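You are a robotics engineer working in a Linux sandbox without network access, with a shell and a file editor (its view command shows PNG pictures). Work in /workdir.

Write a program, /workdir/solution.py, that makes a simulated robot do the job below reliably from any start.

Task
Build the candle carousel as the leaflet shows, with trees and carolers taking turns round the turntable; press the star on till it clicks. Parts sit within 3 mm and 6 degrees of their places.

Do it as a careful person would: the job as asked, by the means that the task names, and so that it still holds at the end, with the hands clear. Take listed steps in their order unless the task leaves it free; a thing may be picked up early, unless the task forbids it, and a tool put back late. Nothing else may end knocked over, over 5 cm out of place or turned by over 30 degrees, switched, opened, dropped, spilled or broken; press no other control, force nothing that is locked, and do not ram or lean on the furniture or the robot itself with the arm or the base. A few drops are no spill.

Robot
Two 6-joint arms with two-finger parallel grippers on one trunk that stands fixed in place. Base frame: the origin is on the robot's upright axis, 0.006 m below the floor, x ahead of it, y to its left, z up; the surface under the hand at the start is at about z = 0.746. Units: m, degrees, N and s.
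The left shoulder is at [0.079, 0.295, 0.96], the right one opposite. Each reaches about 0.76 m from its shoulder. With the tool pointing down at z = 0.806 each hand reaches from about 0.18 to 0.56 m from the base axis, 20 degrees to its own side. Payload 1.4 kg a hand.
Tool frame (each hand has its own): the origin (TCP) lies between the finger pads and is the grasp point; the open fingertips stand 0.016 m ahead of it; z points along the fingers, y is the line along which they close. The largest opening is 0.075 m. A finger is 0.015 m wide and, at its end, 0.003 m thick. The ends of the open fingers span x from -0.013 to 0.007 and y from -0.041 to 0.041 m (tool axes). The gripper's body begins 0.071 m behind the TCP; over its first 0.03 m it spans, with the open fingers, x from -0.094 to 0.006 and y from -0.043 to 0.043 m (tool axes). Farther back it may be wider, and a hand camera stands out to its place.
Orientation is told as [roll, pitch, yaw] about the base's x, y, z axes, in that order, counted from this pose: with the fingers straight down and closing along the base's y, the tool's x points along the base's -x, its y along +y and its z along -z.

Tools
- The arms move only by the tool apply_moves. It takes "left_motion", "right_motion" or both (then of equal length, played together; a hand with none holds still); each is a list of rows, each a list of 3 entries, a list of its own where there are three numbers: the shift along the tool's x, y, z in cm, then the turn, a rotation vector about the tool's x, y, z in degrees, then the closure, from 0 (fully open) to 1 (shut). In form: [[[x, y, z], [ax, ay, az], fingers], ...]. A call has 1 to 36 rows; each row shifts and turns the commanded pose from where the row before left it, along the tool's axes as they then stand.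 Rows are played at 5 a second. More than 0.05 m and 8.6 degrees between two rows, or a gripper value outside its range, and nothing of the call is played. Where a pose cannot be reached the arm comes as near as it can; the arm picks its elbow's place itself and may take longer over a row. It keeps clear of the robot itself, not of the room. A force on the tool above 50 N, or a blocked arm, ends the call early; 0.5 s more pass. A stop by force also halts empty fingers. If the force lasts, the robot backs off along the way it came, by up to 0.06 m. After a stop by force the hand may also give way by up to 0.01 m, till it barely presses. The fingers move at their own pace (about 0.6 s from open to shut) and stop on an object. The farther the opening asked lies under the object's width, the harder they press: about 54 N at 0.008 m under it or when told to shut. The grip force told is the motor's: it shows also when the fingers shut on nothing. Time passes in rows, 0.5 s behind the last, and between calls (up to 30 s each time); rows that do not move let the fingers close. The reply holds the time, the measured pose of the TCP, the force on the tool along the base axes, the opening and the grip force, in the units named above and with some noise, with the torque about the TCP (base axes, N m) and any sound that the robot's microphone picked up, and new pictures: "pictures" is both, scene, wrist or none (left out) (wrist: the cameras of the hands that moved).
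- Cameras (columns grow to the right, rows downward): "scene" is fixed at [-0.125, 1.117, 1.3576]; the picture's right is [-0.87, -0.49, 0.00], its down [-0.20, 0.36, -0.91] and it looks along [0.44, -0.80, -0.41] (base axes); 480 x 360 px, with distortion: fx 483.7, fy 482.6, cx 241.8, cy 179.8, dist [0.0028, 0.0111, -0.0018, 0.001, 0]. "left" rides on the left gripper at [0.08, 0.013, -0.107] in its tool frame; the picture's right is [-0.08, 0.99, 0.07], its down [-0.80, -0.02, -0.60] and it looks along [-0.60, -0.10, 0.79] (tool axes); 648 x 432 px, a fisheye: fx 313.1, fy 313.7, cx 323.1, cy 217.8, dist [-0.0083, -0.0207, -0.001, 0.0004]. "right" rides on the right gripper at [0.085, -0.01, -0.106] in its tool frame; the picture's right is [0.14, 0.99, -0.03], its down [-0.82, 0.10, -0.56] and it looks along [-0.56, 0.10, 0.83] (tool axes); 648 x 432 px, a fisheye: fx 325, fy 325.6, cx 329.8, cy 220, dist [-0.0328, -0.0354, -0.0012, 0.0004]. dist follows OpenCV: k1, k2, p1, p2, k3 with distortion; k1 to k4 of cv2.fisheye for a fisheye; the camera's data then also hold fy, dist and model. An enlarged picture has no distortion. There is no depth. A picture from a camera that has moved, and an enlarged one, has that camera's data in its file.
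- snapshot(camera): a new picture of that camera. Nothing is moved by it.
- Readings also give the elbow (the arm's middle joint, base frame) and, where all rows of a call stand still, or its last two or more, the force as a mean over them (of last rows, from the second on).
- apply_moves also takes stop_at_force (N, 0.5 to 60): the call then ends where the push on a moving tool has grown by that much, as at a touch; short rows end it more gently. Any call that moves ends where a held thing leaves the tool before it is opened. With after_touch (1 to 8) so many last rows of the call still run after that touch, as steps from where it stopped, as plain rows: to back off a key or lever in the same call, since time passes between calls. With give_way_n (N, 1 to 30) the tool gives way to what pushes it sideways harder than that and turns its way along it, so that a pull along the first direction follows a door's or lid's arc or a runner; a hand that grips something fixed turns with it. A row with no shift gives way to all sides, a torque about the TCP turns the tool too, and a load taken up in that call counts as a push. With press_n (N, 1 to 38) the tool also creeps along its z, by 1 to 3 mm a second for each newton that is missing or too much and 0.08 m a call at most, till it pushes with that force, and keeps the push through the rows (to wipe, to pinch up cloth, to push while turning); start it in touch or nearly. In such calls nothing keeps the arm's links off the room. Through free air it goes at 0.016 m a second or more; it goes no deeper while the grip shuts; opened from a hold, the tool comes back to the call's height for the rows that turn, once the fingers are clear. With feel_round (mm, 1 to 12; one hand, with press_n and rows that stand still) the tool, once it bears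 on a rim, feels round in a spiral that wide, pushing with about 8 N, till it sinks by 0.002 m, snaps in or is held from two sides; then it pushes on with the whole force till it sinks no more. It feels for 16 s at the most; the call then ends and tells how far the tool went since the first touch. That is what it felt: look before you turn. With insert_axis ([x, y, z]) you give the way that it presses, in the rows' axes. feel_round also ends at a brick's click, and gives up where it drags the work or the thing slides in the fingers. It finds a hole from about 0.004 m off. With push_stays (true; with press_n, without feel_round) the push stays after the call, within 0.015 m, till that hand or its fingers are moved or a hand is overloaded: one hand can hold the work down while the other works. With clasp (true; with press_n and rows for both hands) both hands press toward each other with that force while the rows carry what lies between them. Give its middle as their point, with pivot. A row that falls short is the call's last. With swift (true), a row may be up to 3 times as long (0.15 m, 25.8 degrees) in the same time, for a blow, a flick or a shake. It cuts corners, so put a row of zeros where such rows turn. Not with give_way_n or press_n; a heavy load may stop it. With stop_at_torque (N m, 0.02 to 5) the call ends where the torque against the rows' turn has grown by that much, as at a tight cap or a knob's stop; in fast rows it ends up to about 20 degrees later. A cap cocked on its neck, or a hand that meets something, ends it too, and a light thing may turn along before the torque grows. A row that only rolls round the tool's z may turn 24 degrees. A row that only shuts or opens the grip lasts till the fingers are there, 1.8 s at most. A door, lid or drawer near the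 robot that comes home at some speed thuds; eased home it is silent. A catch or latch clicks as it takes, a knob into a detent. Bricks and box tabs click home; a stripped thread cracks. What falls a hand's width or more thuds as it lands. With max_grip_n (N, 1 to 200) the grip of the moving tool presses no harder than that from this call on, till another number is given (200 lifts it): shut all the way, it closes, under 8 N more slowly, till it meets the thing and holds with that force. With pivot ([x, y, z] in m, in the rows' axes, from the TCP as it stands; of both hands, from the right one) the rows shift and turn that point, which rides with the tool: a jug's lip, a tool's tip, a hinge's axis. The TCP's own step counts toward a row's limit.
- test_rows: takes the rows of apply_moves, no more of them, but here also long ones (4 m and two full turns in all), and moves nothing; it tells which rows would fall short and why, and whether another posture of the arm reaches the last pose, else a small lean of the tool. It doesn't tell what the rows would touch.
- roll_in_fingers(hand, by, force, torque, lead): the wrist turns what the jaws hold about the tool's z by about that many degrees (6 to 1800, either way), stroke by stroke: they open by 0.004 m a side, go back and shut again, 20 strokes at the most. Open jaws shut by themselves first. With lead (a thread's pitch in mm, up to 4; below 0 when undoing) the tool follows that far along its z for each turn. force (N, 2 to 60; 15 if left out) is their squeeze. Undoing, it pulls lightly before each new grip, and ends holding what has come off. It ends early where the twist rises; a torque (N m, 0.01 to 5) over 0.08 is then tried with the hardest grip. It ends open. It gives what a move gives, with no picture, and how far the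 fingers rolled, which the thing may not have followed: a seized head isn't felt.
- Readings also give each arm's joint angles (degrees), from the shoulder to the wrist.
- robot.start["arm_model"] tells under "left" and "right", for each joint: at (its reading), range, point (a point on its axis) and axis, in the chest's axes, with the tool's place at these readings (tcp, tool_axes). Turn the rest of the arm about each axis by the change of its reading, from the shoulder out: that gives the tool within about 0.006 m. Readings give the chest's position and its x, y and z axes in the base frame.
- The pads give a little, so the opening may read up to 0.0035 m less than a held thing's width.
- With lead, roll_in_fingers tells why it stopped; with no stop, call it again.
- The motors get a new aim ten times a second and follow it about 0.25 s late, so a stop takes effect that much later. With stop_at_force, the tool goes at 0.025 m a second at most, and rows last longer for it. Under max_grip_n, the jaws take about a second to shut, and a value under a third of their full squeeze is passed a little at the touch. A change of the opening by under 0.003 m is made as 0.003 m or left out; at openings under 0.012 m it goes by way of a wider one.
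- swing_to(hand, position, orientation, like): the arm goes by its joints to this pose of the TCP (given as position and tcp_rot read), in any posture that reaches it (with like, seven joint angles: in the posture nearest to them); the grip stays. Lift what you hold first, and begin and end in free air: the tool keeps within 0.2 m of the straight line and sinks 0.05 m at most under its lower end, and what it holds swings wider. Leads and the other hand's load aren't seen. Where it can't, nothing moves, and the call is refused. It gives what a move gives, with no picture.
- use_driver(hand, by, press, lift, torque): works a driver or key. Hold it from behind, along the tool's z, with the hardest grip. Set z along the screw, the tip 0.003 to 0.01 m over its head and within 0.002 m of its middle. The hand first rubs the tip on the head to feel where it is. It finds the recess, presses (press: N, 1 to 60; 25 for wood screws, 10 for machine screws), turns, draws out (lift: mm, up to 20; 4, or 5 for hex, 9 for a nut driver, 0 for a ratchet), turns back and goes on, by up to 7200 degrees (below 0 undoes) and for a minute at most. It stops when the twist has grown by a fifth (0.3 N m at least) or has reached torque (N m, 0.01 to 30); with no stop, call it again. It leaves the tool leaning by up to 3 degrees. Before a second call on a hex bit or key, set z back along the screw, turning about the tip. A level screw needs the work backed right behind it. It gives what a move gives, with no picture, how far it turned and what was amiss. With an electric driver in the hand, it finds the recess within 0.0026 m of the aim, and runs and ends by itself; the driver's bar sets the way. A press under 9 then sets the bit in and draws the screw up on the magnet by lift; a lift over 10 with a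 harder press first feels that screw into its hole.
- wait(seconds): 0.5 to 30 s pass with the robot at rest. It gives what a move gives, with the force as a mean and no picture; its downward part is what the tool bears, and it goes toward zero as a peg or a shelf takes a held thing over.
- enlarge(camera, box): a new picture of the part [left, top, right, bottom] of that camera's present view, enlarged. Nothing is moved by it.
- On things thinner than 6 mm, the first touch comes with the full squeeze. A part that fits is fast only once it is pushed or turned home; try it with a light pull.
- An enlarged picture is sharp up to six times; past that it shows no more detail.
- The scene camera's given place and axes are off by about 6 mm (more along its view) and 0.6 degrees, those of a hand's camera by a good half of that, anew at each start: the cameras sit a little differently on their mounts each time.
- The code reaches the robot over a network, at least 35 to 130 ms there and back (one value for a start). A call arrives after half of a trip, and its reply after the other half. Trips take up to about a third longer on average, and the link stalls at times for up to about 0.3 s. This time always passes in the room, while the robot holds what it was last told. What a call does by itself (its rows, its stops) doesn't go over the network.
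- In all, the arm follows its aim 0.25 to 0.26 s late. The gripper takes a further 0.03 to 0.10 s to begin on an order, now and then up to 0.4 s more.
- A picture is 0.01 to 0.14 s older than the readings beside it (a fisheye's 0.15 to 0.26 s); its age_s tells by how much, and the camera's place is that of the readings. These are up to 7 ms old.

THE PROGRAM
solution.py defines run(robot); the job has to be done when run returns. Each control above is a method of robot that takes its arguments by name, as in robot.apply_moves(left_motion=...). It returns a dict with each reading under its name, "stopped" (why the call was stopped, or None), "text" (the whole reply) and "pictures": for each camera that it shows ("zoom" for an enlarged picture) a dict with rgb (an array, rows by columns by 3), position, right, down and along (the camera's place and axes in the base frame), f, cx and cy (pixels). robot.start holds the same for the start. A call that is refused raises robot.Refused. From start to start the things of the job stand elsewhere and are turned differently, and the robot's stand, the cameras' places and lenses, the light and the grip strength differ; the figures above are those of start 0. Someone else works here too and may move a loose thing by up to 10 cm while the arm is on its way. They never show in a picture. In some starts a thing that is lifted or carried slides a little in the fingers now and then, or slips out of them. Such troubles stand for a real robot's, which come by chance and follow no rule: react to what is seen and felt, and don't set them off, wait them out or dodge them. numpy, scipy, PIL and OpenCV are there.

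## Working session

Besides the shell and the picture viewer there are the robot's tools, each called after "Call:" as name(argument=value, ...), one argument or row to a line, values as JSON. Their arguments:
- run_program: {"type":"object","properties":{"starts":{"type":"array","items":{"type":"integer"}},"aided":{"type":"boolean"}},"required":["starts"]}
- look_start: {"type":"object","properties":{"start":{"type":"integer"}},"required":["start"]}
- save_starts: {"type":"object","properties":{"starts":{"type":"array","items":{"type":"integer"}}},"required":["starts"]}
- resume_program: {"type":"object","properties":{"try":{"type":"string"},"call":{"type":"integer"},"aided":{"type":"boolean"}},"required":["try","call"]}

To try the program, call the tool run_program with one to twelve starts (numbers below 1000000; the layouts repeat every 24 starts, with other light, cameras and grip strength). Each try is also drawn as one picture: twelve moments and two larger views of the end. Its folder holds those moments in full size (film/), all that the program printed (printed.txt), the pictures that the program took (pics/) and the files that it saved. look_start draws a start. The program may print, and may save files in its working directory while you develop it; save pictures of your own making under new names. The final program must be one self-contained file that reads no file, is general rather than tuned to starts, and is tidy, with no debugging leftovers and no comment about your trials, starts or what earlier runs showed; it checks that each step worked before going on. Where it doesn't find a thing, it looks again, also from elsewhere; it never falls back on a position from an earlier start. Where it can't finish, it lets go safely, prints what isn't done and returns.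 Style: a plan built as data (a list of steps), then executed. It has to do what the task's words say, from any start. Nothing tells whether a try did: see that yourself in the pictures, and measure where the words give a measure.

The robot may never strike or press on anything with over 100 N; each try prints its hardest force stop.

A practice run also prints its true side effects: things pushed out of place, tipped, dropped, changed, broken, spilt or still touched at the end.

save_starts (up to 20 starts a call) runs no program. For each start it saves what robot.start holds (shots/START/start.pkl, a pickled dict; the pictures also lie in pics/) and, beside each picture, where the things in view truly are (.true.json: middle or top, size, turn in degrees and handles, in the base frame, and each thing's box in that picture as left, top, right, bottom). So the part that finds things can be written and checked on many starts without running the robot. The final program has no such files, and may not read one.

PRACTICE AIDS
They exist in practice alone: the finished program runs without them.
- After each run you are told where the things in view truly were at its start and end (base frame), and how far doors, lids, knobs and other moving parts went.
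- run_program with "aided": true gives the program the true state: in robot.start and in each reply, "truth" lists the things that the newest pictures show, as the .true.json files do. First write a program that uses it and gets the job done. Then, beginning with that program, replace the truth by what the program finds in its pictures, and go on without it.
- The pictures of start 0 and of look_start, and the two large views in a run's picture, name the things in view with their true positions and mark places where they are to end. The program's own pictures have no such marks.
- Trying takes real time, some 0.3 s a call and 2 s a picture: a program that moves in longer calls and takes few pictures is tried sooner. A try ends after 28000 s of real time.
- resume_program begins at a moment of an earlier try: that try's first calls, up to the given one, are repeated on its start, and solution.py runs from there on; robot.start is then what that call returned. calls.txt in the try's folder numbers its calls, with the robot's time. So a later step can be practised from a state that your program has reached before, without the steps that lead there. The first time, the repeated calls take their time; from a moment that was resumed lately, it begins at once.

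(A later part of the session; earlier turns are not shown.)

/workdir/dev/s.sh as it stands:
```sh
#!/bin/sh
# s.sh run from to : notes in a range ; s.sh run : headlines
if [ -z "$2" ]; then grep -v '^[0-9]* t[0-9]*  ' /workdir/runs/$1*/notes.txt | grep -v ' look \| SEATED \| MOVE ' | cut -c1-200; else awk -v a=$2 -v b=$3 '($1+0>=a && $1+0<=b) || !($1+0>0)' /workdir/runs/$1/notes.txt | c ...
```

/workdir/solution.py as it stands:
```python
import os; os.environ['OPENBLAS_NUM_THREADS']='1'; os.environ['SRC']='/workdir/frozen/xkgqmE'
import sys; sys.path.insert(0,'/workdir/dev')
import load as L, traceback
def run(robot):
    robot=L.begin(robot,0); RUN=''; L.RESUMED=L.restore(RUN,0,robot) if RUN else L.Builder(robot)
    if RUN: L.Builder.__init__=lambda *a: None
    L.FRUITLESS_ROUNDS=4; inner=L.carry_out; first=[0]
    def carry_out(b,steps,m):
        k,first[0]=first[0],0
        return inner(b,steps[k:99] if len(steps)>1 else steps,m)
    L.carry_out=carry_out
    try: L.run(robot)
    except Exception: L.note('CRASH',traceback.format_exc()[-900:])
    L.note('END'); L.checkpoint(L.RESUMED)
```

```bash
cd /workdir; for r in 55 56 57 58 59 60; do awk '/MOVE star|STAGE star/{p=1} /PRESS/{p=0} p' runs/026_start$r/notes.txt | awk '/MOVE|STAGE/{print; f=1} /look/{l=$0} /approach/{a=$0} /closed/{sub(/.*tool/,"",l); print "     ",l; sub(/.*approach/,"",a); sub(/\].*/,"]",a); $1="";$2=""; print "     ",a,$0} /  load/&&f{print; f=0} /home|SEATED/{print}' | cut -c1-150; done; sh dev/s.sh 026_start57 139 143; sh dev/s.sh 026_start57 169 170;  sh dev/s.sh 026_start57 195 199
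```

```text
529 t731 STAGE star left 5.26 for 11.01 hold (9)
       [-0.7 -0.7 0.5 -0.4 -0.2 0.3] part [-0.1 0.9 -0.1 -0.3 0.8 0.2] 0.76
       [0.7 -0.2 -0.6 -0.0 -0.4 -0.0]   closed 15.80 of 20.85 [-0.4 -0.5 -0.1 0.0 0.4 -0.1] [-0.6 0.3 3.9]
543 t768 MOVE star [0.0 0.0 33.0] left 2.89 tilt 72.00 (30)
581 t833 MOVE star [0.0 0.0 33.0] left 5.13 tilt 80.00 (30)
       [1.0 -1.7 1.1 -0.2 -0.1 0.0] part [-0.4 0.2 -0.7 0.9 0.9 0.4] 0.77
       [-0.7 -1.5 -5.0 -0.2 -0.0 0.0]   closed 27.10 of 27.96 [-1.9 -0.4 -0.0 -0.1 0.7 -0.0] [-0.3 -0.3 3.4]
596 t865   load (0.48 0.45 0.44 0.46 0.44 0.45 0.26 0.38 0.46 0.46 0.33 0.46 0.25 0.46 0.35 0.45 0.41 0.50 0.23 0.14 0.42 0.46 0.07 0.32 0.46 0.18) [3
605 t880  home 0.00 [-0.1 -0.6 -0.0 -0.6 0.7 -3.4]
609 t886 SEATED star [0.0 0.5 -0.1 -0.1 -0.4 3.6] (0.52 0.47) at [1.7 1.4 209.5]
511 t809 STAGE star left 8.95 for inf hold (9)
547 t882 STAGE star left 12.70 for inf hold (9)
       [7.2 5.5 2.7 0.7 0.5 -0.2] part [0.9 1.8 3.9 0.2 9.9 -0.3] 0.74
       [-2.7 -1.8 -9.1 -0.5 0.1 -0.2]   closed 15.60 of 21.51 [0.7 0.8 0.2 0.3 -0.1 0.1] [0.1 1.0 4.3]
562 t919 MOVE star [0.0 0.0 33.0] left 2.18 tilt 56.00 (30)
       [9.6 3.5 3.9 0.8 -0.3 -0.6] part [1.7 8.1 0.2 -11.1 -11.7 -2.6] 0.67
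       [-1.7 -2.1 -6.9 0.1 -0.0 0.2]   closed 27.80 of 28.84 [-1.3 1.2 -0.0 0.2 0.2 -0.1] [-0.8 -0.4 2.7]
577 t943   load (0.50 0.38 0.36 0.50 0.29 0.37 0.41 0.33 0.47 0.48 0.24 0.45 0.18 0.41 0.13 0.27 0.21 0.39 0.12 0.19 0.41 0.31 0.17 0.12 0.10 0.20) [2
586 t956  home 0.00 [-6.6 0.3 -1.1 0.7 -0.2 2.6]
590 t962 SEATED star [0.5 -0.6 0.3 -0.3 0.4 -2.6] (0.64 0.59) at [0.9 -1.8 210.2]
566 t764 STAGE star left 6.41 for 8.78 hold (9)
       [1.4 -1.1 0.5 -0.1 0.5 0.3] part [1.2 -0.3 -1.0 5.1 -4.7 -2.0] 0.76
       [-0.1 -0.0 -0.6 0.0 0.0 0.0]   closed 20.40 of 21.45 [-1.0 -0.5 -1.6 -0.2 0.3 -0.0] [-0.6 -0.7 0.9]
579 t797 MOVE star [0.0 0.0 33.0] left 3.42 tilt 72.00 (30)
       [0.9 -0.4 0.4 0.1 0.4 0.2] part [0.4 -0.1 -3.9 0.7 10.6 0.5] 0.70
       [-0.5 -1.0 -5.5 0.0 0.1 0.2]   closed 28.90 of 28.76 [-2.0 -0.1 -0.4 0.1 0.5 -0.0] [-0.4 1.2 2.3]
595 t821   load (0.54) [3.1 -2.3 -2.2 1.0 0.8 -3.7]
602 t829  home 0.00 [0.1 -0.2 -0.2 0.2 -0.1 1.9]
606 t835 SEATED star [0.0 0.2 0.3 -0.5 0.5 -1.7] (0.59 0.52) at [1.1 -0.2 209.8]
462 t614 MOVE star [0.0 0.0 33.0] left 4.66 tilt 80.00 (30)
500 t674 STAGE star left 7.36 for 10.82 hold (21.60)
       [2.3 0.4 -0.4 -0.6 -0.3 -0.2] part [-0.5 0.4 -0.7 -0.1 0.1 -0.6] 0.76
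       [0.4 0.3 -1.0 0.2 -0.2 0.0]   closed 40.70 of 40.71 [-1.7 -0.8 -0.1 -0.2 0.4 -0.0] [0.9 -0.5 2.3]
513 t710 MOVE star [0.0 0.0 33.0] left 2.87 tilt 48.00 (30)
542 t758 STAGE star left 5.36 for 10.38 hold (9)
       [2.0 0.5 0.7 0.1 0.1 -0.1] part [-0.1 0.3 2.1 1.8 -2.1 0.2] 0.65
       [0.4 -0.2 -0.1 -0.0 0.0 -0.0]   closed 16.00 of 21.07 [-1.1 0.3 -1.8 0.1 0.3 -0.0] [-0.7 -0.6 0.0]
555 t790 MOVE star [0.0 0.0 33.0] left 2.50 tilt 72.00 (30)
       [6.8 -4.9 -1.4 -0.1 -0.2 -0.3] part [-0.2 -0.1 -2.9 8.8 -8.9 1.9] 0.76
       [0.4 -1.6 -6.1 0.1 -0.1 -0.2]   closed 27.50 of 28.26 [-0.6 0.9 0.6 0.4 0.0 0.1] [-0.1 -0.3 2.1]
571 t821   load (0.59) [3.1 1.3 -3.5 -1.8 0.9 2.0]
582 t830  home 0.00 [0.4 -0.2 -0.0 -0.8 -0.5 0.6]
586 t834 SEATED star [1.9 0.3 0.0 1.1 -3.2 -1.9] (0.51 0.49) at [0.5 -0.9 209.7]
469 t674 STAGE star left 6.90 for 9.65 hold (9)
       [3.8 -1.3 0.6 -0.2 0.6 -0.2] part [-0.0 0.6 -0.9 -1.6 1.7 1.0] 0.74
       [1.6 -0.1 -4.1 -0.0 -0.3 -0.0]   closed 19.00 of 21.58 [-0.3 -0.1 0.1 -0.0 -0.0 -0.0] [0.3 0.3 2.5]
484 t710 MOVE star [0.0 0.0 33.0] left 2.41 tilt 64.00 (30)
       [3.4 -3.3 1.4 -0.1 -0.0 0.3] part [-0.2 -0.3 -2.3 -1.9 -2.0 0.0] 0.67
       [1.2 -0.7 -5.6 0.5 -0.4 0.0]   closed 29.30 of 28.93 [0.4 1.2 0.5 0.3 -0.2 0.1] [-1.5 0.6 4.4]
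500 t739   load (0.50 0.52 0.28 0.50 0.50 0.55) [5.7 1.3 -4.5 -0.6 5.9 2.4]
509 t748  home 0.00 [0.1 0.3 -0.6 0.5 0.3 1.0]
513 t752 SEATED star [0.3 -0.5 0.2 0.3 -0.3 -0.4] (0.65 0.60) at [1.7 -2.8 210.2]
457 t641 STAGE star left 6.00 for inf hold (21.60)
       [0.4 0.6 -0.3 0.1 0.7 0.2] part [-0.6 -0.1 1.6 -0.1 2.6 0.5] 0.73
       [-0.3 -0.1 -3.8 -0.1 0.2 0.0]   closed 41.00 of 41.01 [0.3 -0.3 0.2 0.1 -0.1 -0.0] [0.1 0.3 2.7]
472 t677 MOVE star [0.0 0.0 33.0] left 2.74 tilt 72.00 (30)
       [0.7 1.0 -0.0 -0.2 -0.3 0.2] part [1.2 0.2 3.6 6.1 7.0 -1.9] 0.80
       [-0.6 0.4 -5.7 0.1 0.2 -0.1]   closed 28.80 of 28.47 [1.1 -0.7 -0.1 -0.4 -0.2 0.1] [-1.3 -0.9 1.6]
487 t703   load (0.54) [2.5 -0.6 -2.4 2.1 1.1 -0.2]
493 t708  home 0.00 [-0.4 -0.3 -0.5 0.2 -0.6 0.4]
497 t713 SEATED star [0.9 0.5 0.1 1.0 0.2 -0.1] (0.59 0.54) at [2.6 -1.5 210.1]
142 t198   build 2 0.81 ([-0.0 0.0 0.1 0.0 -0.0 -0.0] [-1.1 -1.5 -0.3 -0.1 -0.0 -0.0])
142 t198 SEATED tree [-0.1 -0.1 0.0 -0.1 -0.6 0.0] (0.60 0.54) at [32.5 1.3 36.4]
142 t198 MOVE tree [0.0 32.1 18.0] left 2.50 tilt 48.00 (18 22)
143 t202 TROUBLE put carolers and trees on the pegs in turns : there is no room for the left arm
169 t246 stock 8 () ()
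169 t246 BASE [408.9 -46.4 730.2] [0.0 0.0 0.0]
169 t246 MOVE tree [0.0 32.1 18.0] left 4.37 tilt 32.00 (18 22)
170 t251 TROUBLE put carolers and trees on the pegs in turns : there is no room for the left arm
195 t293 stock 8 () ()
195 t293 BASE [409.6 -45.7 730.2] [0.0 0.0 0.0]
195 t293 MOVE tree [0.0 32.1 18.0] left 5.31 tilt 48.00 (18 22)
197 t298   near ()
198 t298 look tree tool [-0.9 0.1 0.3 -0.4 -0.2 0.1] part [-2.6 -0.5 1.4 0.6 0.2 -0.0] 0.77
199 t300  approach [-0.2 -0.5 0.3 0.1 -0.2 -0.1] [-0.2 -0.5 0.3 0.1 -0.2 -0.1] open 33.90
```

```bash
cd /workdir && ls && wc -l src/*.py && ls dev && cat dev/build.py && cat dev/mksol.sh dev/s.sh dev/ed.py
```

```text
dev
frozen
pics
runs
shots
solution.py
src
start0
   128 src/a_geometry.py
    52 src/b_arm.py
   232 src/c_shapes.py
   144 src/d_kit.py
   324 src/e_pictures.py
   238 src/f_arms.py
   194 src/g_finding.py
   174 src/h_planning.py
   296 src/i_bench.py
   521 src/j_handling.py
    59 src/k_plan.py
  2362 total
__pycache__
build.py
calib.pkl
calls.py
cand.pkl
ck.py
close.pkl
e1.py
e2.py
e3.py
e4.py
e5.py
e6.py
e7.py
e8.py
e9.py
ed.py
f_base.py
f_base2.py
f_base3.py
f_fing.py
f_fing0.py
f_fric.py
f_fric2.py
f_fric3.py
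f_fric4.py
f_fric5.py
f_hand.py
f_kin.py
f_lay.py
f_rack.py
fake.py
gaps.py
harness.py
heard.py
jl.py
labels.pkl
load.py
mk_labels.py
mk_survey.py
mk_survey2.py
mksol.sh
mkx.sh
mont.py
par.sh
pics.py
plot.py
s.sh
shapes.py
stats.py
survey.pkl
survey2.pkl
t1.py
t2.py
t3.py
t4.py
t5.py
t6.py
t7.py
t_base.py
t_cal.py
t_cal2.py
t_find.py
t_find2.py
t_find3.py
t_plan.py
t_press.py
t_room.py
t_route.py
t_star.py
t_star2.py
t_yel.py
tm.py
truth.py
v1.py
v10.py
v2.py
v3.py
v4.py
v5.py
v6.py
v7.py
v8.py
v9.py
viz.py
x1.py
xlib.py
import glob,re
s=''.join(open(f).read() for f in sorted(glob.glob('/workdir/src/*.py')))
out=[l for l in s.split('\n') if not re.match(r'\s*(note|checkpoint)\(',l) and not l.endswith('# dev')]
import sys
t='\n'.join(out); compile(t,'solution','exec'); open(sys.argv[1] if len(sys.argv)>1 else '/workdir/solution.py','w').write(t)
print(len(out),'lines; long:',[i+1 for i,l in enumerate(out) if len(l)>120])
#!/bin/sh
# usage: mksol.sh [run call firststep [laststep [rounds]]]   (firststep 0 = with recovery)
mkdir -p /workdir/frozen; D=$(mktemp -d /workdir/frozen/XXXXXX); cp /workdir/src/*.py $D; chmod 755 $D
cat > /workdir/solution.py <<X
import os; os.environ['OPENBLAS_NUM_THREADS']='1'; os.environ['SRC']='$D'
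import sys; sys.path.insert(0,'/workdir/dev')
import load as L, traceback
def run(robot):
    robot=L.begin(robot,${2:-0}); RUN='$1'; L.RESUMED=L.restore(RUN,${2:-0},robot) if RUN else L.Builder(robot)
    if RUN: L.Builder.__init__=lambda *a: None
    L.FRUITLESS_ROUNDS=${5:-4}; inner=L.carry_out; first=[${3:-0}]
    def carry_out(b,steps,m):
        k,first[0]=first[0],0
        return inner(b,steps[k:${4:-99}] if len(steps)>1 else steps,m)
    L.carry_out=carry_out
    try: L.run(robot)
    except Exception: L.note('CRASH',traceback.format_exc()[-900:])
    L.note('END'); L.checkpoint(L.RESUMED)
X
#!/bin/sh
# s.sh run from to : notes in a range ; s.sh run : headlines
if [ -z "$2" ]; then grep -v '^[0-9]* t[0-9]*  ' /workdir/runs/$1*/notes.txt | grep -v ' look \| SEATED \| MOVE ' | cut -c1-200; else awk -v a=$2 -v b=$3 '($1+0>=a && $1+0<=b) || !($1+0>0)' /workdir/runs/$1/notes.txt | cut -c1-${4:-170}; fi
import glob
def F(p): return glob.glob('/workdir/src/'+p+'*')[0] if len(p)==1 else p
def sub(p,a,b,new):
    p=F(p); s=open(p).read(); assert s.count(a)==1,(a,s.count(a)); i=s.index(a); j=s.index(b,i+1) if b else len(s); open(p,'w').write(s[:i]+new+s[j:])
def rep(p,a,b):
    p=F(p); s=open(p).read(); assert s.count(a)==1,(a,s.count(a)); open(p,'w').write(s.replace(a,b))
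```

```bash
cd /workdir && cat src/a_geometry.py src/b_arm.py
```

```text
import itertools
from contextlib import suppress
from dataclasses import dataclass, replace
from functools import lru_cache

import cv2
import numpy as np
from scipy.optimize import least_squares
from scipy.sparse.csgraph import dijkstra
from scipy.spatial import ConvexHull
from scipy.spatial.distance import cdist
from scipy.spatial.transform import Rotation

MM = 0.001
DEG = np.pi / 180
UP = np.array([0.0, 0.0, 1.0])
HANDS = ("left", "right")
FINGERS_DOWN = np.diag([-1.0, 1.0, -1.0])


class Trouble(Exception):
    """A step did not work."""


# ---------------------------------------------------------------- geometry

def unit(v):
    v = np.asarray(v, float)
    return v / (np.linalg.norm(v, axis=-1, keepdims=True) + 1e-12)


def norm(v):
    return np.linalg.norm(v, axis=-1)


def turn(rotvec):
    rotvec = np.asarray(rotvec, float)
    return cv2.Rodrigues(rotvec)[0] if rotvec.ndim == 1 else Rotation.from_rotvec(rotvec).as_matrix()


def turn_of(matrix):
    return Rotation.from_matrix(matrix).as_rotvec()


def turn_onto(a, b):
    """The shortest rotation that takes direction a to direction b."""
    axis = np.cross(a, b)
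    return turn(unit(axis) * np.arctan2(norm(axis), np.dot(a, b)))


def pose(position=(0, 0, 0), rotation=np.eye(3)):
    result = np.zeros(np.broadcast_shapes(np.shape(position)[:-1], np.shape(rotation)[:-2]) + (4, 4))
    result[..., :3, :3], result[..., :3, 3], result[..., 3, 3] = rotation, position, 1
    return result


def inverse(frame):
    return np.linalg.inv(frame)


def place(frame, points):
    origin = frame[:3, 3] if frame.ndim == 2 else frame[..., None, :3, 3]
    return np.asarray(points, float) @ frame[..., :3, :3].swapaxes(-1, -2) + origin


def shifted(frame, shift):
    return pose(frame[..., :3, 3] + shift, frame[..., :3, :3])


def nudged(frame, twist):
    """The frame shifted by twist[:3] and turned about its own origin by twist[3:]."""
    return pose(frame[:3, 3] + twist[:3], turn(twist[3:]) @ frame[:3, :3])


def twist_between(a, b):
    return np.r_[b[:3, 3] - a[:3, 3], turn_of(b[:3, :3] @ a[:3, :3].T)]


def lean_of(frame):
    return np.arccos(np.clip(frame[..., 2, 2], -1, 1))


def lies(frame):
    return lean_of(frame) > 45 * DEG


def yaw_of(frame):
    level = turn_onto(frame[:3, 2], UP) @ frame[:3, 0]
    return np.arctan2(level[1], level[0])


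def heading(angle):
    return np.stack([np.cos(angle), np.sin(angle), np.zeros_like(angle)], -1)


def wrap(angle, period=2 * np.pi):
    return (angle + period / 2) % period - period / 2


def spun(angle):
    return pose(rotation=turn(np.multiply.outer(angle, UP)))


def pitched(angle):
    return pose(rotation=turn(np.multiply.outer(angle, [0, 1, 0])))


def hand_pose(position, yaw, tilt):
    """The tool with its fingers leaning by tilt from straight down, toward the heading yaw."""
    return pose(position) @ spun(yaw) @ pitched(-tilt) @ pose(rotation=FINGERS_DOWN)


def grid(*values):
    """All combinations of the values, as one array for each."""
    return [a.ravel() for a in np.meshgrid(*values, indexing="ij")]


def ramp(value, zero, one):
    return np.clip((value - zero) / (one - zero), 0, 1)


def peaks(points, scores, apart, count):
    """Indices of the best scores whose points keep apart from each other."""
    scores, found = scores.copy(), []
    while len(found) < count and len(scores) and scores.max() > -np.inf:
        found.append(int(scores.argmax()))
        scores[norm(points - points[found[-1]]) < apart] = -np.inf
    return found


# ---------------------------------------------------------------- arm kinematics

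SHOULDER = {"left": np.array([0.06, 0.3, 0.96]), "right": np.array([0.06, -0.3, 0.96])}
JOINT_AXES = np.eye(3)[[2, 1, 1, 1, 0, 2]]
LINKS = np.array([[20, 0, 0], [0, 0, 264], [245, 0, 60], [0, 0, -74], [0, 0, 0], [-44, 0, -166.3]]) * MM
WRIST = -LINKS[3:].sum(0) @ FINGERS_DOWN
JOINT_RANGE = np.array([[-148, 148], [-88, 118], [-88, 85], [-178, -2], [-88, 88], [-118, 118]]) * DEG


def forward(hand, joints):
    """The six joint frames and, last, the tool's pose."""
    joints = np.asarray(joints, float)
    frame, frames = pose(SHOULDER[hand]), []
    for k, (axis, link) in enumerate(zip(JOINT_AXES, LINKS)):
        skew, angle = np.pad(np.cross(np.eye(3), axis), (0, 1)), joints[..., k, None, None]
        frames.append(frame @ (np.eye(4) + np.sin(angle) * skew + (1 - np.cos(angle)) * (skew @ skew)))
        frame = frames[-1] @ pose(link)
    return np.stack(frames + [frame @ pose(rotation=FINGERS_DOWN)], -3)


def tool_pose(hand, joints):
    return forward(hand, joints)[..., 6, :, :]


def jacobian(hand, joints, point):
    """The twist at a point of the tool for a turn of each joint, as columns."""
    frames = forward(hand, joints)[:6]
    axes = np.einsum("jab,jb->ja", frames[:, :3, :3], JOINT_AXES)
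    return np.c_[np.cross(axes, point - frames[:, :3, 3]), axes].T


def joints_for(hand, tools):
    """Elbow-up joint angles for tool poses, and a measure of how far the arm stays from full stretch."""
    axes = tools[..., :3, :3] @ FINGERS_DOWN
    wrist = tools[..., :3, 3] - axes @ LINKS[5] - SHOULDER[hand]
    swing = np.arctan2(wrist[..., 1], wrist[..., 0])
    out, side = heading(swing), heading(swing + np.pi / 2)
    back = axes[..., 2]
    pitch = np.arctan2((back * out).sum(-1), back[..., 2])
    roll = -np.arcsin(np.clip((back * side).sum(-1), -1, 1))
    ahead = out * np.cos(pitch)[..., None] - UP * np.sin(pitch)[..., None]
    spin = np.arctan2(-(ahead * axes[..., 1]).sum(-1), (ahead * axes[..., 0]).sum(-1))
    far = norm(wrist[..., :2]) - LINKS[0, 0] - LINKS[3, 2] * np.sin(pitch)
    high = wrist[..., 2] - LINKS[3, 2] * np.cos(pitch)
    upper, fore = norm(LINKS[1]), norm(LINKS[2])
    cosine = (far ** 2 + high ** 2 - upper ** 2 - fore ** 2) / (2 * upper * fore)
    bend = np.arccos(np.clip(cosine, -1, 1))
    lift = np.arctan2(far, high) - np.arctan2(fore * np.sin(bend), upper + fore * np.cos(bend))
    elbow = bend - np.arctan2(LINKS[2, 0], LINKS[2, 2])
    return np.stack([swing, lift, elbow, pitch - lift - elbow, roll, spin], -1), (0.95 - cosine) * 2
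```

```bash
cd /workdir && cat src/c_shapes.py src/d_kit.py
```

```text
# ---------------------------------------------------------------- shapes

SKIN = 0.03 * MM


def spaced(length, spacing):
    count = max(1, int(np.ceil(length / spacing)))
    return (np.arange(count) + 0.5) / count


def along_lines(starts, ends, spacing):
    """Evenly spaced points on line pieces, and the index of the piece that each lies on."""
    counts = np.maximum(1, np.ceil(norm(ends - starts) / spacing)).astype(int)
    index = np.repeat(np.arange(len(counts)), counts)
    share = (np.arange(len(index)) - (np.cumsum(counts) - counts)[index] + 0.5) / counts[index]
    return starts[index] + share[:, None] * (ends - starts)[index], index


class Turned:
    """A solid of revolution. Its profile of (radius, height) in mm runs outward, up and inward.

    A third entry of 0 marks a corner of the profile that shows no edge.
    """

    def __init__(self, profile, at=(0, 0, 0)):
        self.at = np.asarray(at, float) * MM
        self.profile = np.array([row[:2] for row in profile], float) * MM
        self.rings = [i for i, row in enumerate(profile) if row[0] > 0 and len(row) == 2]
        step = np.diff(self.profile, axis=0)
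        self.normals = unit(step[:, ::-1] * [1, -1])
        heights = self.profile[:, 1]
        self.middle = self.at + UP * (heights.max() + heights.min()) / 2
        self.extent = np.hypot(self.profile[:, 0].max(), np.ptp(heights) / 2)
        self.corners = self.at + np.concatenate([ring_of(16, radius) + UP * z for radius, z in self.profile])

    def outline(self, eye, spacing):
        """Points, directions and outward normals of the rings and of the outline seen from eye."""
        pieces = []
        for i in self.rings:
            radius, height = self.profile[i]
            angles = 2 * np.pi * spaced(2 * np.pi * radius, min(spacing, radius))
            lean = unit(self.normals[max(i - 1, 0):i + 1].sum(0))
            out = heading(angles)
            pieces.append((out * radius + UP * height, heading(angles + np.pi / 2), out * lean[0] + UP * lean[1]))
        eye = eye - self.at
        low, high, normals = self.profile[:-1], self.profile[1:], self.normals
        cosine = (low[:, 0] - normals[:, 1] * (eye[2] - low[:, 1]) / np.maximum(normals[:, 0], 1e-6))
        cosine = cosine / (norm(eye[:2]) + 1e-9)
        grazed = np.flatnonzero((normals[:, 0] > 0.05) & (np.abs(cosine) < 1))
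        for side in (-1, 1) if len(grazed) else ():
            out = heading(np.arctan2(eye[1], eye[0]) + side * np.arccos(cosine[grazed]))
            starts, ends, outward = (out * a[grazed, :1] + UP * a[grazed, 1:] for a in (low, high, normals))
            points, index = along_lines(starts, ends, spacing)
            pieces.append((points, unit(ends - starts)[index], outward[index]))
        points, directions, outward = (np.concatenate(a) for a in zip(*pieces))
        return points + self.at, directions, outward

    def hides(self, points, eye):
        start, way = (points - self.at)[:, None], (eye - points)[:, None]
        low, step = self.profile[:-1], np.diff(self.profile, axis=0)
        rise = np.where(np.abs(step[:, 1]) < 1e-6, 1e-6, step[:, 1])
        slope = step[:, 0] / rise
        radius, growth = low[:, 0] + slope * (start[..., 2] - low[:, 1]), slope * way[..., 2]
        a = (way[..., :2] ** 2).sum(-1) - growth ** 2 + 1e-15
        b = (start[..., :2] * way[..., :2]).sum(-1) - radius * growth
        square = b * b - a * ((start[..., :2] ** 2).sum(-1) - radius ** 2)
        hidden = np.zeros(len(points), bool)
        for sign in (-1, 1):
            share = (-b + sign * np.sqrt(np.maximum(square, 0))) / a
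            level = (start[..., 2] + share * way[..., 2] - low[:, 1]) / rise
            hidden |= ((square > 0) & (share > 0) & (share < 1) & (level >= 0) & (level <= 1)).any(1)
        return hidden

    def distance(self, points):
        """Distance from the solid with its holes filled; below zero inside it."""
        local = points - self.at
        radius, height = norm(local[:, :2])[:, None], local[:, 2:]
        outer = self.normals[:, 0] > 0.05
        low, high = self.profile[:-1][outer], self.profile[1:][outer]
        level = np.clip((height - low[:, 1]) / (high[:, 1] - low[:, 1]), 0, 1)
        aside = radius - (low[:, 0] + level * (high[:, 0] - low[:, 0]))
        beyond = np.maximum(low[:, 1] - height, height - high[:, 1])
        outside = np.hypot(np.maximum(aside, 0), np.maximum(beyond, 0))
        return np.where(outside > 0, outside, aside).min(1)


class Block:
    """The convex solid round some corners, given in mm."""

    def __init__(self, corners):
        self.corners = corners = np.asarray(corners, float) * MM
        hull = ConvexHull(corners)
        self.planes = hull.equations[np.unique(hull.equations.round(6), axis=0, return_index=True)[1]]
        edges = {}
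        for face, others in enumerate(hull.neighbors):
            for other in others:
                if hull.equations[face, :3] @ hull.equations[other, :3] < 0.97:
                    ends = tuple(sorted(set(hull.simplices[face]) & set(hull.simplices[other])))
                    edges[ends] = unit(hull.equations[face, :3] + hull.equations[other, :3])
        self.edges = corners[np.array(sorted(edges))]
        self.outward = np.array([edges[ends] for ends in sorted(edges)])
        self.middle = (corners.max(0) + corners.min(0)) / 2
        self.extent = norm(corners - self.middle).max()

    def outline(self, eye, spacing):
        points, index = along_lines(self.edges[:, 0], self.edges[:, 1], spacing)
        return points, unit(self.edges[:, 1] - self.edges[:, 0])[index], self.outward[index]

    def hides(self, points, eye):
        gap = points @ self.planes[:, :3].T + self.planes[:, 3]
        rate = (eye - points) @ self.planes[:, :3].T + 1e-15
        enter = np.where(rate < 0, -gap / rate, 0).max(1)
        leave = np.where(rate > 0, -gap / rate, 1).min(1)
        return np.maximum(enter, 0) < np.minimum(leave, 1)

    def distance(self, points):
        return (points @ self.planes[:, :3].T + self.planes[:, 3]).max(1)


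class Balls:
    """Balls that stand for something bulky; centres and radii in m."""

    def __init__(self, centres, radii):
        self.centres, self.radii = centres, radii
        self.corners = np.r_[centres - radii[:, None], centres + radii[:, None]]
        self.middle = centres.mean(0)
        self.extent = (norm(centres - self.middle) + radii).max()

    def hides(self, points, eye):
        way = self.centres - eye
        along = np.clip(unit(points - eye) @ way.T, 0, norm(points - eye)[:, None])
        beside = (way ** 2).sum(1) - 2 * along * (unit(points - eye) @ way.T) + along ** 2
        return (beside < self.radii ** 2).any(1)

    def distance(self, points):
        return (cdist(points, self.centres) - self.radii).min(1)


def slab(outline, low, high, frame=None):
    corners = np.array([(x, y, z) for z in (low, high) for x, y, *_ in outline], float)
    return Block(corners if frame is None else place(frame, corners))


def box(x, y, z, frame=None):
    return slab(list(itertools.product(x, y)), *z, frame)


def ring_of(count, radius, first=0.0):
    return radius * heading(first + 2 * np.pi * np.arange(count) / count)


class Frame:
    """A pose that may ride on another one."""

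    def __init__(self, local=None, parent=None):
        self.local, self.parent = pose() if local is None else local, parent

    @property
    def world(self):
        return self.local if self.parent is None else self.parent.world @ self.local

    @world.setter
    def world(self, value):
        self.local = value if self.parent is None else inverse(self.parent.world) @ value

    @property
    def position(self):
        return self.world[:3, 3]

    def ride_on(self, parent):
        world = self.world
        self.parent, self.world = parent, world

    def chain(self):
        return [self] + ([] if self.parent is None else self.parent.chain())


class Body(Frame):
    """Solids at a pose, enlarged by scale."""

    def __init__(self, kind, solids, scale=1.0, local=None, parent=None):
        super().__init__(local, parent)
        self.kind, self.solids, self.scale = kind, solids, scale
        self.corners = np.concatenate([solid.corners for solid in solids])

    @property
    def middle(self):
        return place(self.world, (self.corners.max(0) + self.corners.min(0)) / 2 * self.scale)

    def point(self, local_mm):
        return place(self.world, np.asarray(local_mm, float) * MM * self.scale)

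    def hull(self):
        return place(self.world, self.corners * self.scale)

    def own(self, points):
        return place(inverse(self.world), points) / self.scale

    def outline(self, eye, spacing):
        eye, frame = self.own(eye), self.world
        pieces = [solid.outline(eye, spacing / self.scale) for solid in self.solids]
        points, directions, outward = (np.concatenate(a) for a in zip(*pieces))
        return place(frame, points * self.scale), directions @ frame[:3, :3].T, outward @ frame[:3, :3].T

    def hides(self, points, eye):
        points, eye = self.own(points), self.own(eye)
        rays, hidden = unit(points - eye), np.zeros(len(points), bool)
        for solid in self.solids:
            way = solid.middle - eye
            near = ~hidden & (way @ way - (rays @ way) ** 2 < (solid.extent + MM) ** 2)
            if near.any():
                hidden[near] = solid.hides(points[near], eye)
        return hidden

    def distance(self, points, limits):
        """Distances of points from the body, cut off at their limits."""
        points, result = self.own(points), limits.copy()
        for solid in self.solids:
            near = np.flatnonzero(((points - solid.middle) ** 2).sum(1) < (solid.extent + result / self.scale) ** 2)
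            if len(near):
                result[near] = np.minimum(result[near], solid.distance(points[near]) * self.scale)
        return result

    def bounds(self, margin):
        return self.hull().min(0) - margin, self.hull().max(0) + margin

    def skeleton(self):
        """A few points, in its own frame, that stand for the body."""
        points = np.concatenate([solid.outline(np.ones(3), 8 * MM)[0] for solid in self.solids]) * self.scale
        return points[peaks(points, norm(points - points.mean(0)), 12 * MM, 90)]


# ---------------------------------------------------------------- the kit (mm, at its nominal size)

@dataclass
class Mark:
    """A colour that shows at some spots of a part and not at others.

    A spot is x, y and z in the part, a step toward the eye and a step aside.
    """
    colour: str
    inside: np.ndarray
    outside: np.ndarray


def band(colour, radius, heights, plain=()):
    """A colour all round a turned part at these heights, but not beside it or at the plain heights."""
    beside = [(0, 0, z, 0, side * (radius + 5)) for z in heights for side in (-1, 1)]
    return Mark(colour, np.array([(0, 0, z, 0.9 * radius, side * radius) for z in heights for side in (-0.4, 0.4)]),
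                np.array(beside + [(0, 0, z, 0.9 * radius, 0) for z in plain]))


def patch(colour, inside, outside):
    return Mark(colour, *(np.pad(np.reshape(spots, (-1, 3)), ((0, 0), (0, 2))) for spots in (inside, outside)))


@dataclass(frozen=True)
class Hold:
    """A way to grip a part: at some heights on its axis, where it has a width.

    facings: the hand's spins (degrees) that fit, the best one first, where not all do; stand_off: from how far (m)
    the hand comes straight at it; endwise: whether the fingers close along the axis.
    """
    heights: tuple
    width: float
    facings: tuple = ()
    stand_off: float = 75 * MM
    endwise: bool = False


@dataclass(eq=False)
class Kind:
    """A kind of part.

    holds: the first one is the best for putting it in its seat; period: the turn after which it looks the same, if it
    is not round; fallen: its lean when it has fallen over; contrast: how strongly its edges show.
    """
    name: str
    solids: list
    marks: list
    holds: list
    period: float = 0.0
    fallen: float = 90 * DEG
    contrast: float = 0.48


def octagon(width):
    return ring_of(8, width / np.cos(22.5 * DEG), 22.5 * DEG)


SOCKETS, CUPS, PEGS = ring_of(4, 68, 45 * DEG), ring_of(4, 85), ring_of(4, 32.1)
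BASE = Kind(
    "base",
    [slab(octagon(103.25), 0.4, 14.3), slab(octagon(100), 14.3, 17),
     Turned([(12.83, 17), (12.83, 30.3), (6.77, 30.3), (5.44, 28.8), (5.44, 17, 0)])]
    + [Turned([(11.47, 17), (11.47, 31.4), (7.64, 31.4), (6.29, 29.9), (6.29, 17, 0)], at) for at in SOCKETS]
    + [Turned([(15.9, 17, 0), (15.9, 17.8), (10.39, 17.8), (10.39, 31.5), (8.36, 31.5), (7.48, 30), (7.48, 17, 0)], at)
       for at in CUPS],
    [patch("wood", np.r_[ring_of(4, 35), ring_of(8, 75)] + 17 * UP, ring_of(16, 128)),
     patch("red", np.r_[ring_of(12, 102), ring_of(12, 108, 0.26)] + 8 * UP, ring_of(6, 50) + 17 * UP)],
    [Hold((26, 29), 25.7)], period=90 * DEG, fallen=0)
TURNTABLE = Kind(
    "turntable",
    [Turned([(0, 0), (3.1, 0), (5, 2.4), (5, 12.5), (47.1, 12.5), (47.1, 16.9), (46.1, 18), (9.53, 18), (9.53, 42),
             (6.73, 42), (4.47, 39.8), (4.47, 18, 0)])]
    + [Turned([(3, 18.05), (3, 24.5), (1.65, 26), (0, 26)], at) for at in PEGS],
    [patch("white", np.r_[ring_of(8, 42), ring_of(4, 28, 45 * DEG)] + 18 * UP, ring_of(12, 57) + 15 * UP),
     patch("wood", [(0, 0, 24), (0, 0, 32), (0, 0, 39)], ring_of(8, 42) + 18 * UP)],
    [Hold((31, 35), 19)], period=90 * DEG, fallen=20 * DEG)
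TREE = Kind(
    "tree",
    [Turned([(3.53, 8, 0), (3.53, 1.46), (4.94, 0), (9.46, 0), (9.46, 16), (11.9, 16), (7.15, 29), (10.45, 29),
             (5.22, 42), (7.97, 42), (1.07, 55), (0, 55)])],
    [band("green", 8, (5, 12, 19, 26, 33, 43), (-7, 66))],
    [Hold((18, 22), 23.8), Hold((27.5,), 55, (90,), endwise=True)], fallen=96 * DEG, contrast=0.31)
CAROLER = Kind(
    "caroler",
    [Turned([(3.53, 8, 0), (3.53, 1.46), (4.94, 0), (10.55, 0), (10.55, 12), (10.55, 14.8), (10.55, 23), (5.53, 26.5),
             (7.9, 30, 0), (7.9, 36.1), (8.86, 36.1), (8.86, 38.1), (6.58, 38.1), (6.58, 50), (0, 50)])],
    [band("red", 10.5, (4, 8, 18, 21), (-7, 42)), patch("dark", [(0, 0, 43), (0, 0, 48)], [(0, 0, 64)])],
    [Hold((15, 19), 21.1), Hold((25,), 50, (90, 75, 105), endwise=True)], contrast=0.35)
PILLAR = Kind(
    "pillar",
    [Turned([(0, 0), (4.2, 0), (5.8, 2), (5.8, 14.3), (7.5, 14.3, 0), (8.46, 15.5), (8.46, 19.7), (8.46, 23.4),
             (8.46, 60.5), (8.46, 70), (8.46, 103.4), (8.46, 107.1), (8.46, 113.3), (7.5, 114.5), (4.1, 114.5),
             (4.1, 122, 0), (1.7, 127.7), (0, 127.7)])],
    [band("green", 8.5, (64, 67), (48, 52, 80, 84)), band("wood", 8.5, (22, 35, 50, 80, 92, 105), (65, 65))],
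    [Hold((70, 98), 16.9)], contrast=0.34)
CROSS = Kind(
    "cross",
    [Turned([(14, 0), (14, 23.7), (6.77, 23.7), (4.62, 21.75), (4.62, 0, 0)])]
    + [Turned([(4.85, 0, 0), (11.5, 0), (11.5, 6.6), (4.85, 6.6), (4.85, 0, 0)], at) for at in SOCKETS]
    + [box((8, 60), (-6.37, 6.37), (0, 6.3), spun(angle * DEG)) for angle in range(45, 360, 90)],
    [patch("red", np.concatenate([share * SOCKETS for share in (0.3, 0.6, 0.88, 1.1)]) + 6 * UP,
           np.r_[ring_of(4, 40), ring_of(4, 60), 1.3 * SOCKETS])],
    [Hold((16, 19), 28)], period=90 * DEG, fallen=0)
SPINDLE = Kind(
    "spindle",
    [Turned([(0, 0), (2.6, 0), (3.9, 1.8, 0), (3.9, 154, 0), (2.6, 155.8), (0, 155.8)])],
    [band("dark", 3.9, np.arange(42, 155, 10), (165, 170, 175))],
    [Hold((132, 142), 7.8)], contrast=0.55)
CANDLE = Kind(
    "candle",
    [Turned([(0, 0), (5.6, 0), (7.05, 2, 0), (7.05, 60.5, 0), (1.3, 68.9), (0, 68.9)])],
    [band("white", 7, (20, 29, 38, 47, 56, 62), (-7, 82))],
    [Hold((44, 54), 14.1)])
FAN = Kind(
    "fan",
    [Turned([(4.5, 14, 0), (4.5, 2.2), (6.7, 0), (13.9, 0), (13.9, 30.3), (12.43, 32), (2.79, 32), (2.79, 39.3),
             (1.48, 40.8), (0, 40.8)])]
    + [slab([(x, side * y) for x, y in ((12, 2.9), (82.9, 16), (87.6, 12.15)) for side in (-1, 1)], -0.85, 0.85,
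            spun(angle * DEG) @ pose(9.1 * UP, turn((23.7 * DEG, 0, 0)))) for angle in range(0, 360, 45)],
    [patch("wood", ring_of(6, 40) + 10 * UP, []),
     patch("spokes", np.concatenate([ring_of(40, radius, radius) for radius in (35, 48, 61, 74)]) + 10 * UP, [])],
    [Hold((22, 25), 27.8)], period=45 * DEG, fallen=0)
STAR = Kind(
    "star",
    [Turned([(3.25, 9, 0), (3.25, 1.37), (4.86, 0), (9.13, 0), (9.13, 13.56), (0, 13.56)])]
    + [slab([(0, 0), (15.9, 0), 7.08 * heading(36 * DEG), 7.08 * heading(-36 * DEG)], -2.77, 2.77,
            pose(27.4 * UP) @ pitched(-90 * DEG) @ spun(angle * DEG)) for angle in range(0, 360, 72)],
    [band("yellow", 9, (4, 10), (-7,)), patch("yellow", [(0, 0, 23), (0, 0, 33), (0, -6, 29), (0, 6, 29)], [(0, 0, 50)])],
    [Hold((30,), 29.5, (0, 15, 30, 150, 165)), Hold((9,), 22, (0, 15, 30, 150, 165)),
     Hold((21.6,), 42.5, (90, 75, 60, 105, 120), endwise=True)],
    period=180 * DEG, fallen=101 * DEG, contrast=0.22)
PINCH = Hold((30,), 5.5, (90,), 42 * MM)
RACK = Kind(
    "rack",
    [box((-111, 111), (-114.5, 114.5), (0, 6)), box((78, 106), (-110, 110), (6, 18.5)),
     box((18, 46), (-110, 110), (6, 18)), box((-98, -70), (44, 72), (6, 35.5))],
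    [patch("wood", np.c_[tuple(grid((-98, -35, 35, 98), (-100, -35, 35, 100), (6,)))],
           np.concatenate([ring_of(4, 125 / np.cos(angle), angle) for angle in (-0.65, -0.25, 0.25, 0.65)]))],
    [], fallen=0, contrast=0.4)
KIT = {FAN: 1, CROSS: 1, TURNTABLE: 1, PILLAR: 4, CANDLE: 4, SPINDLE: 1, TREE: 2, CAROLER: 2, STAR: 1}
BASE_WEIGHT = 4.0
```

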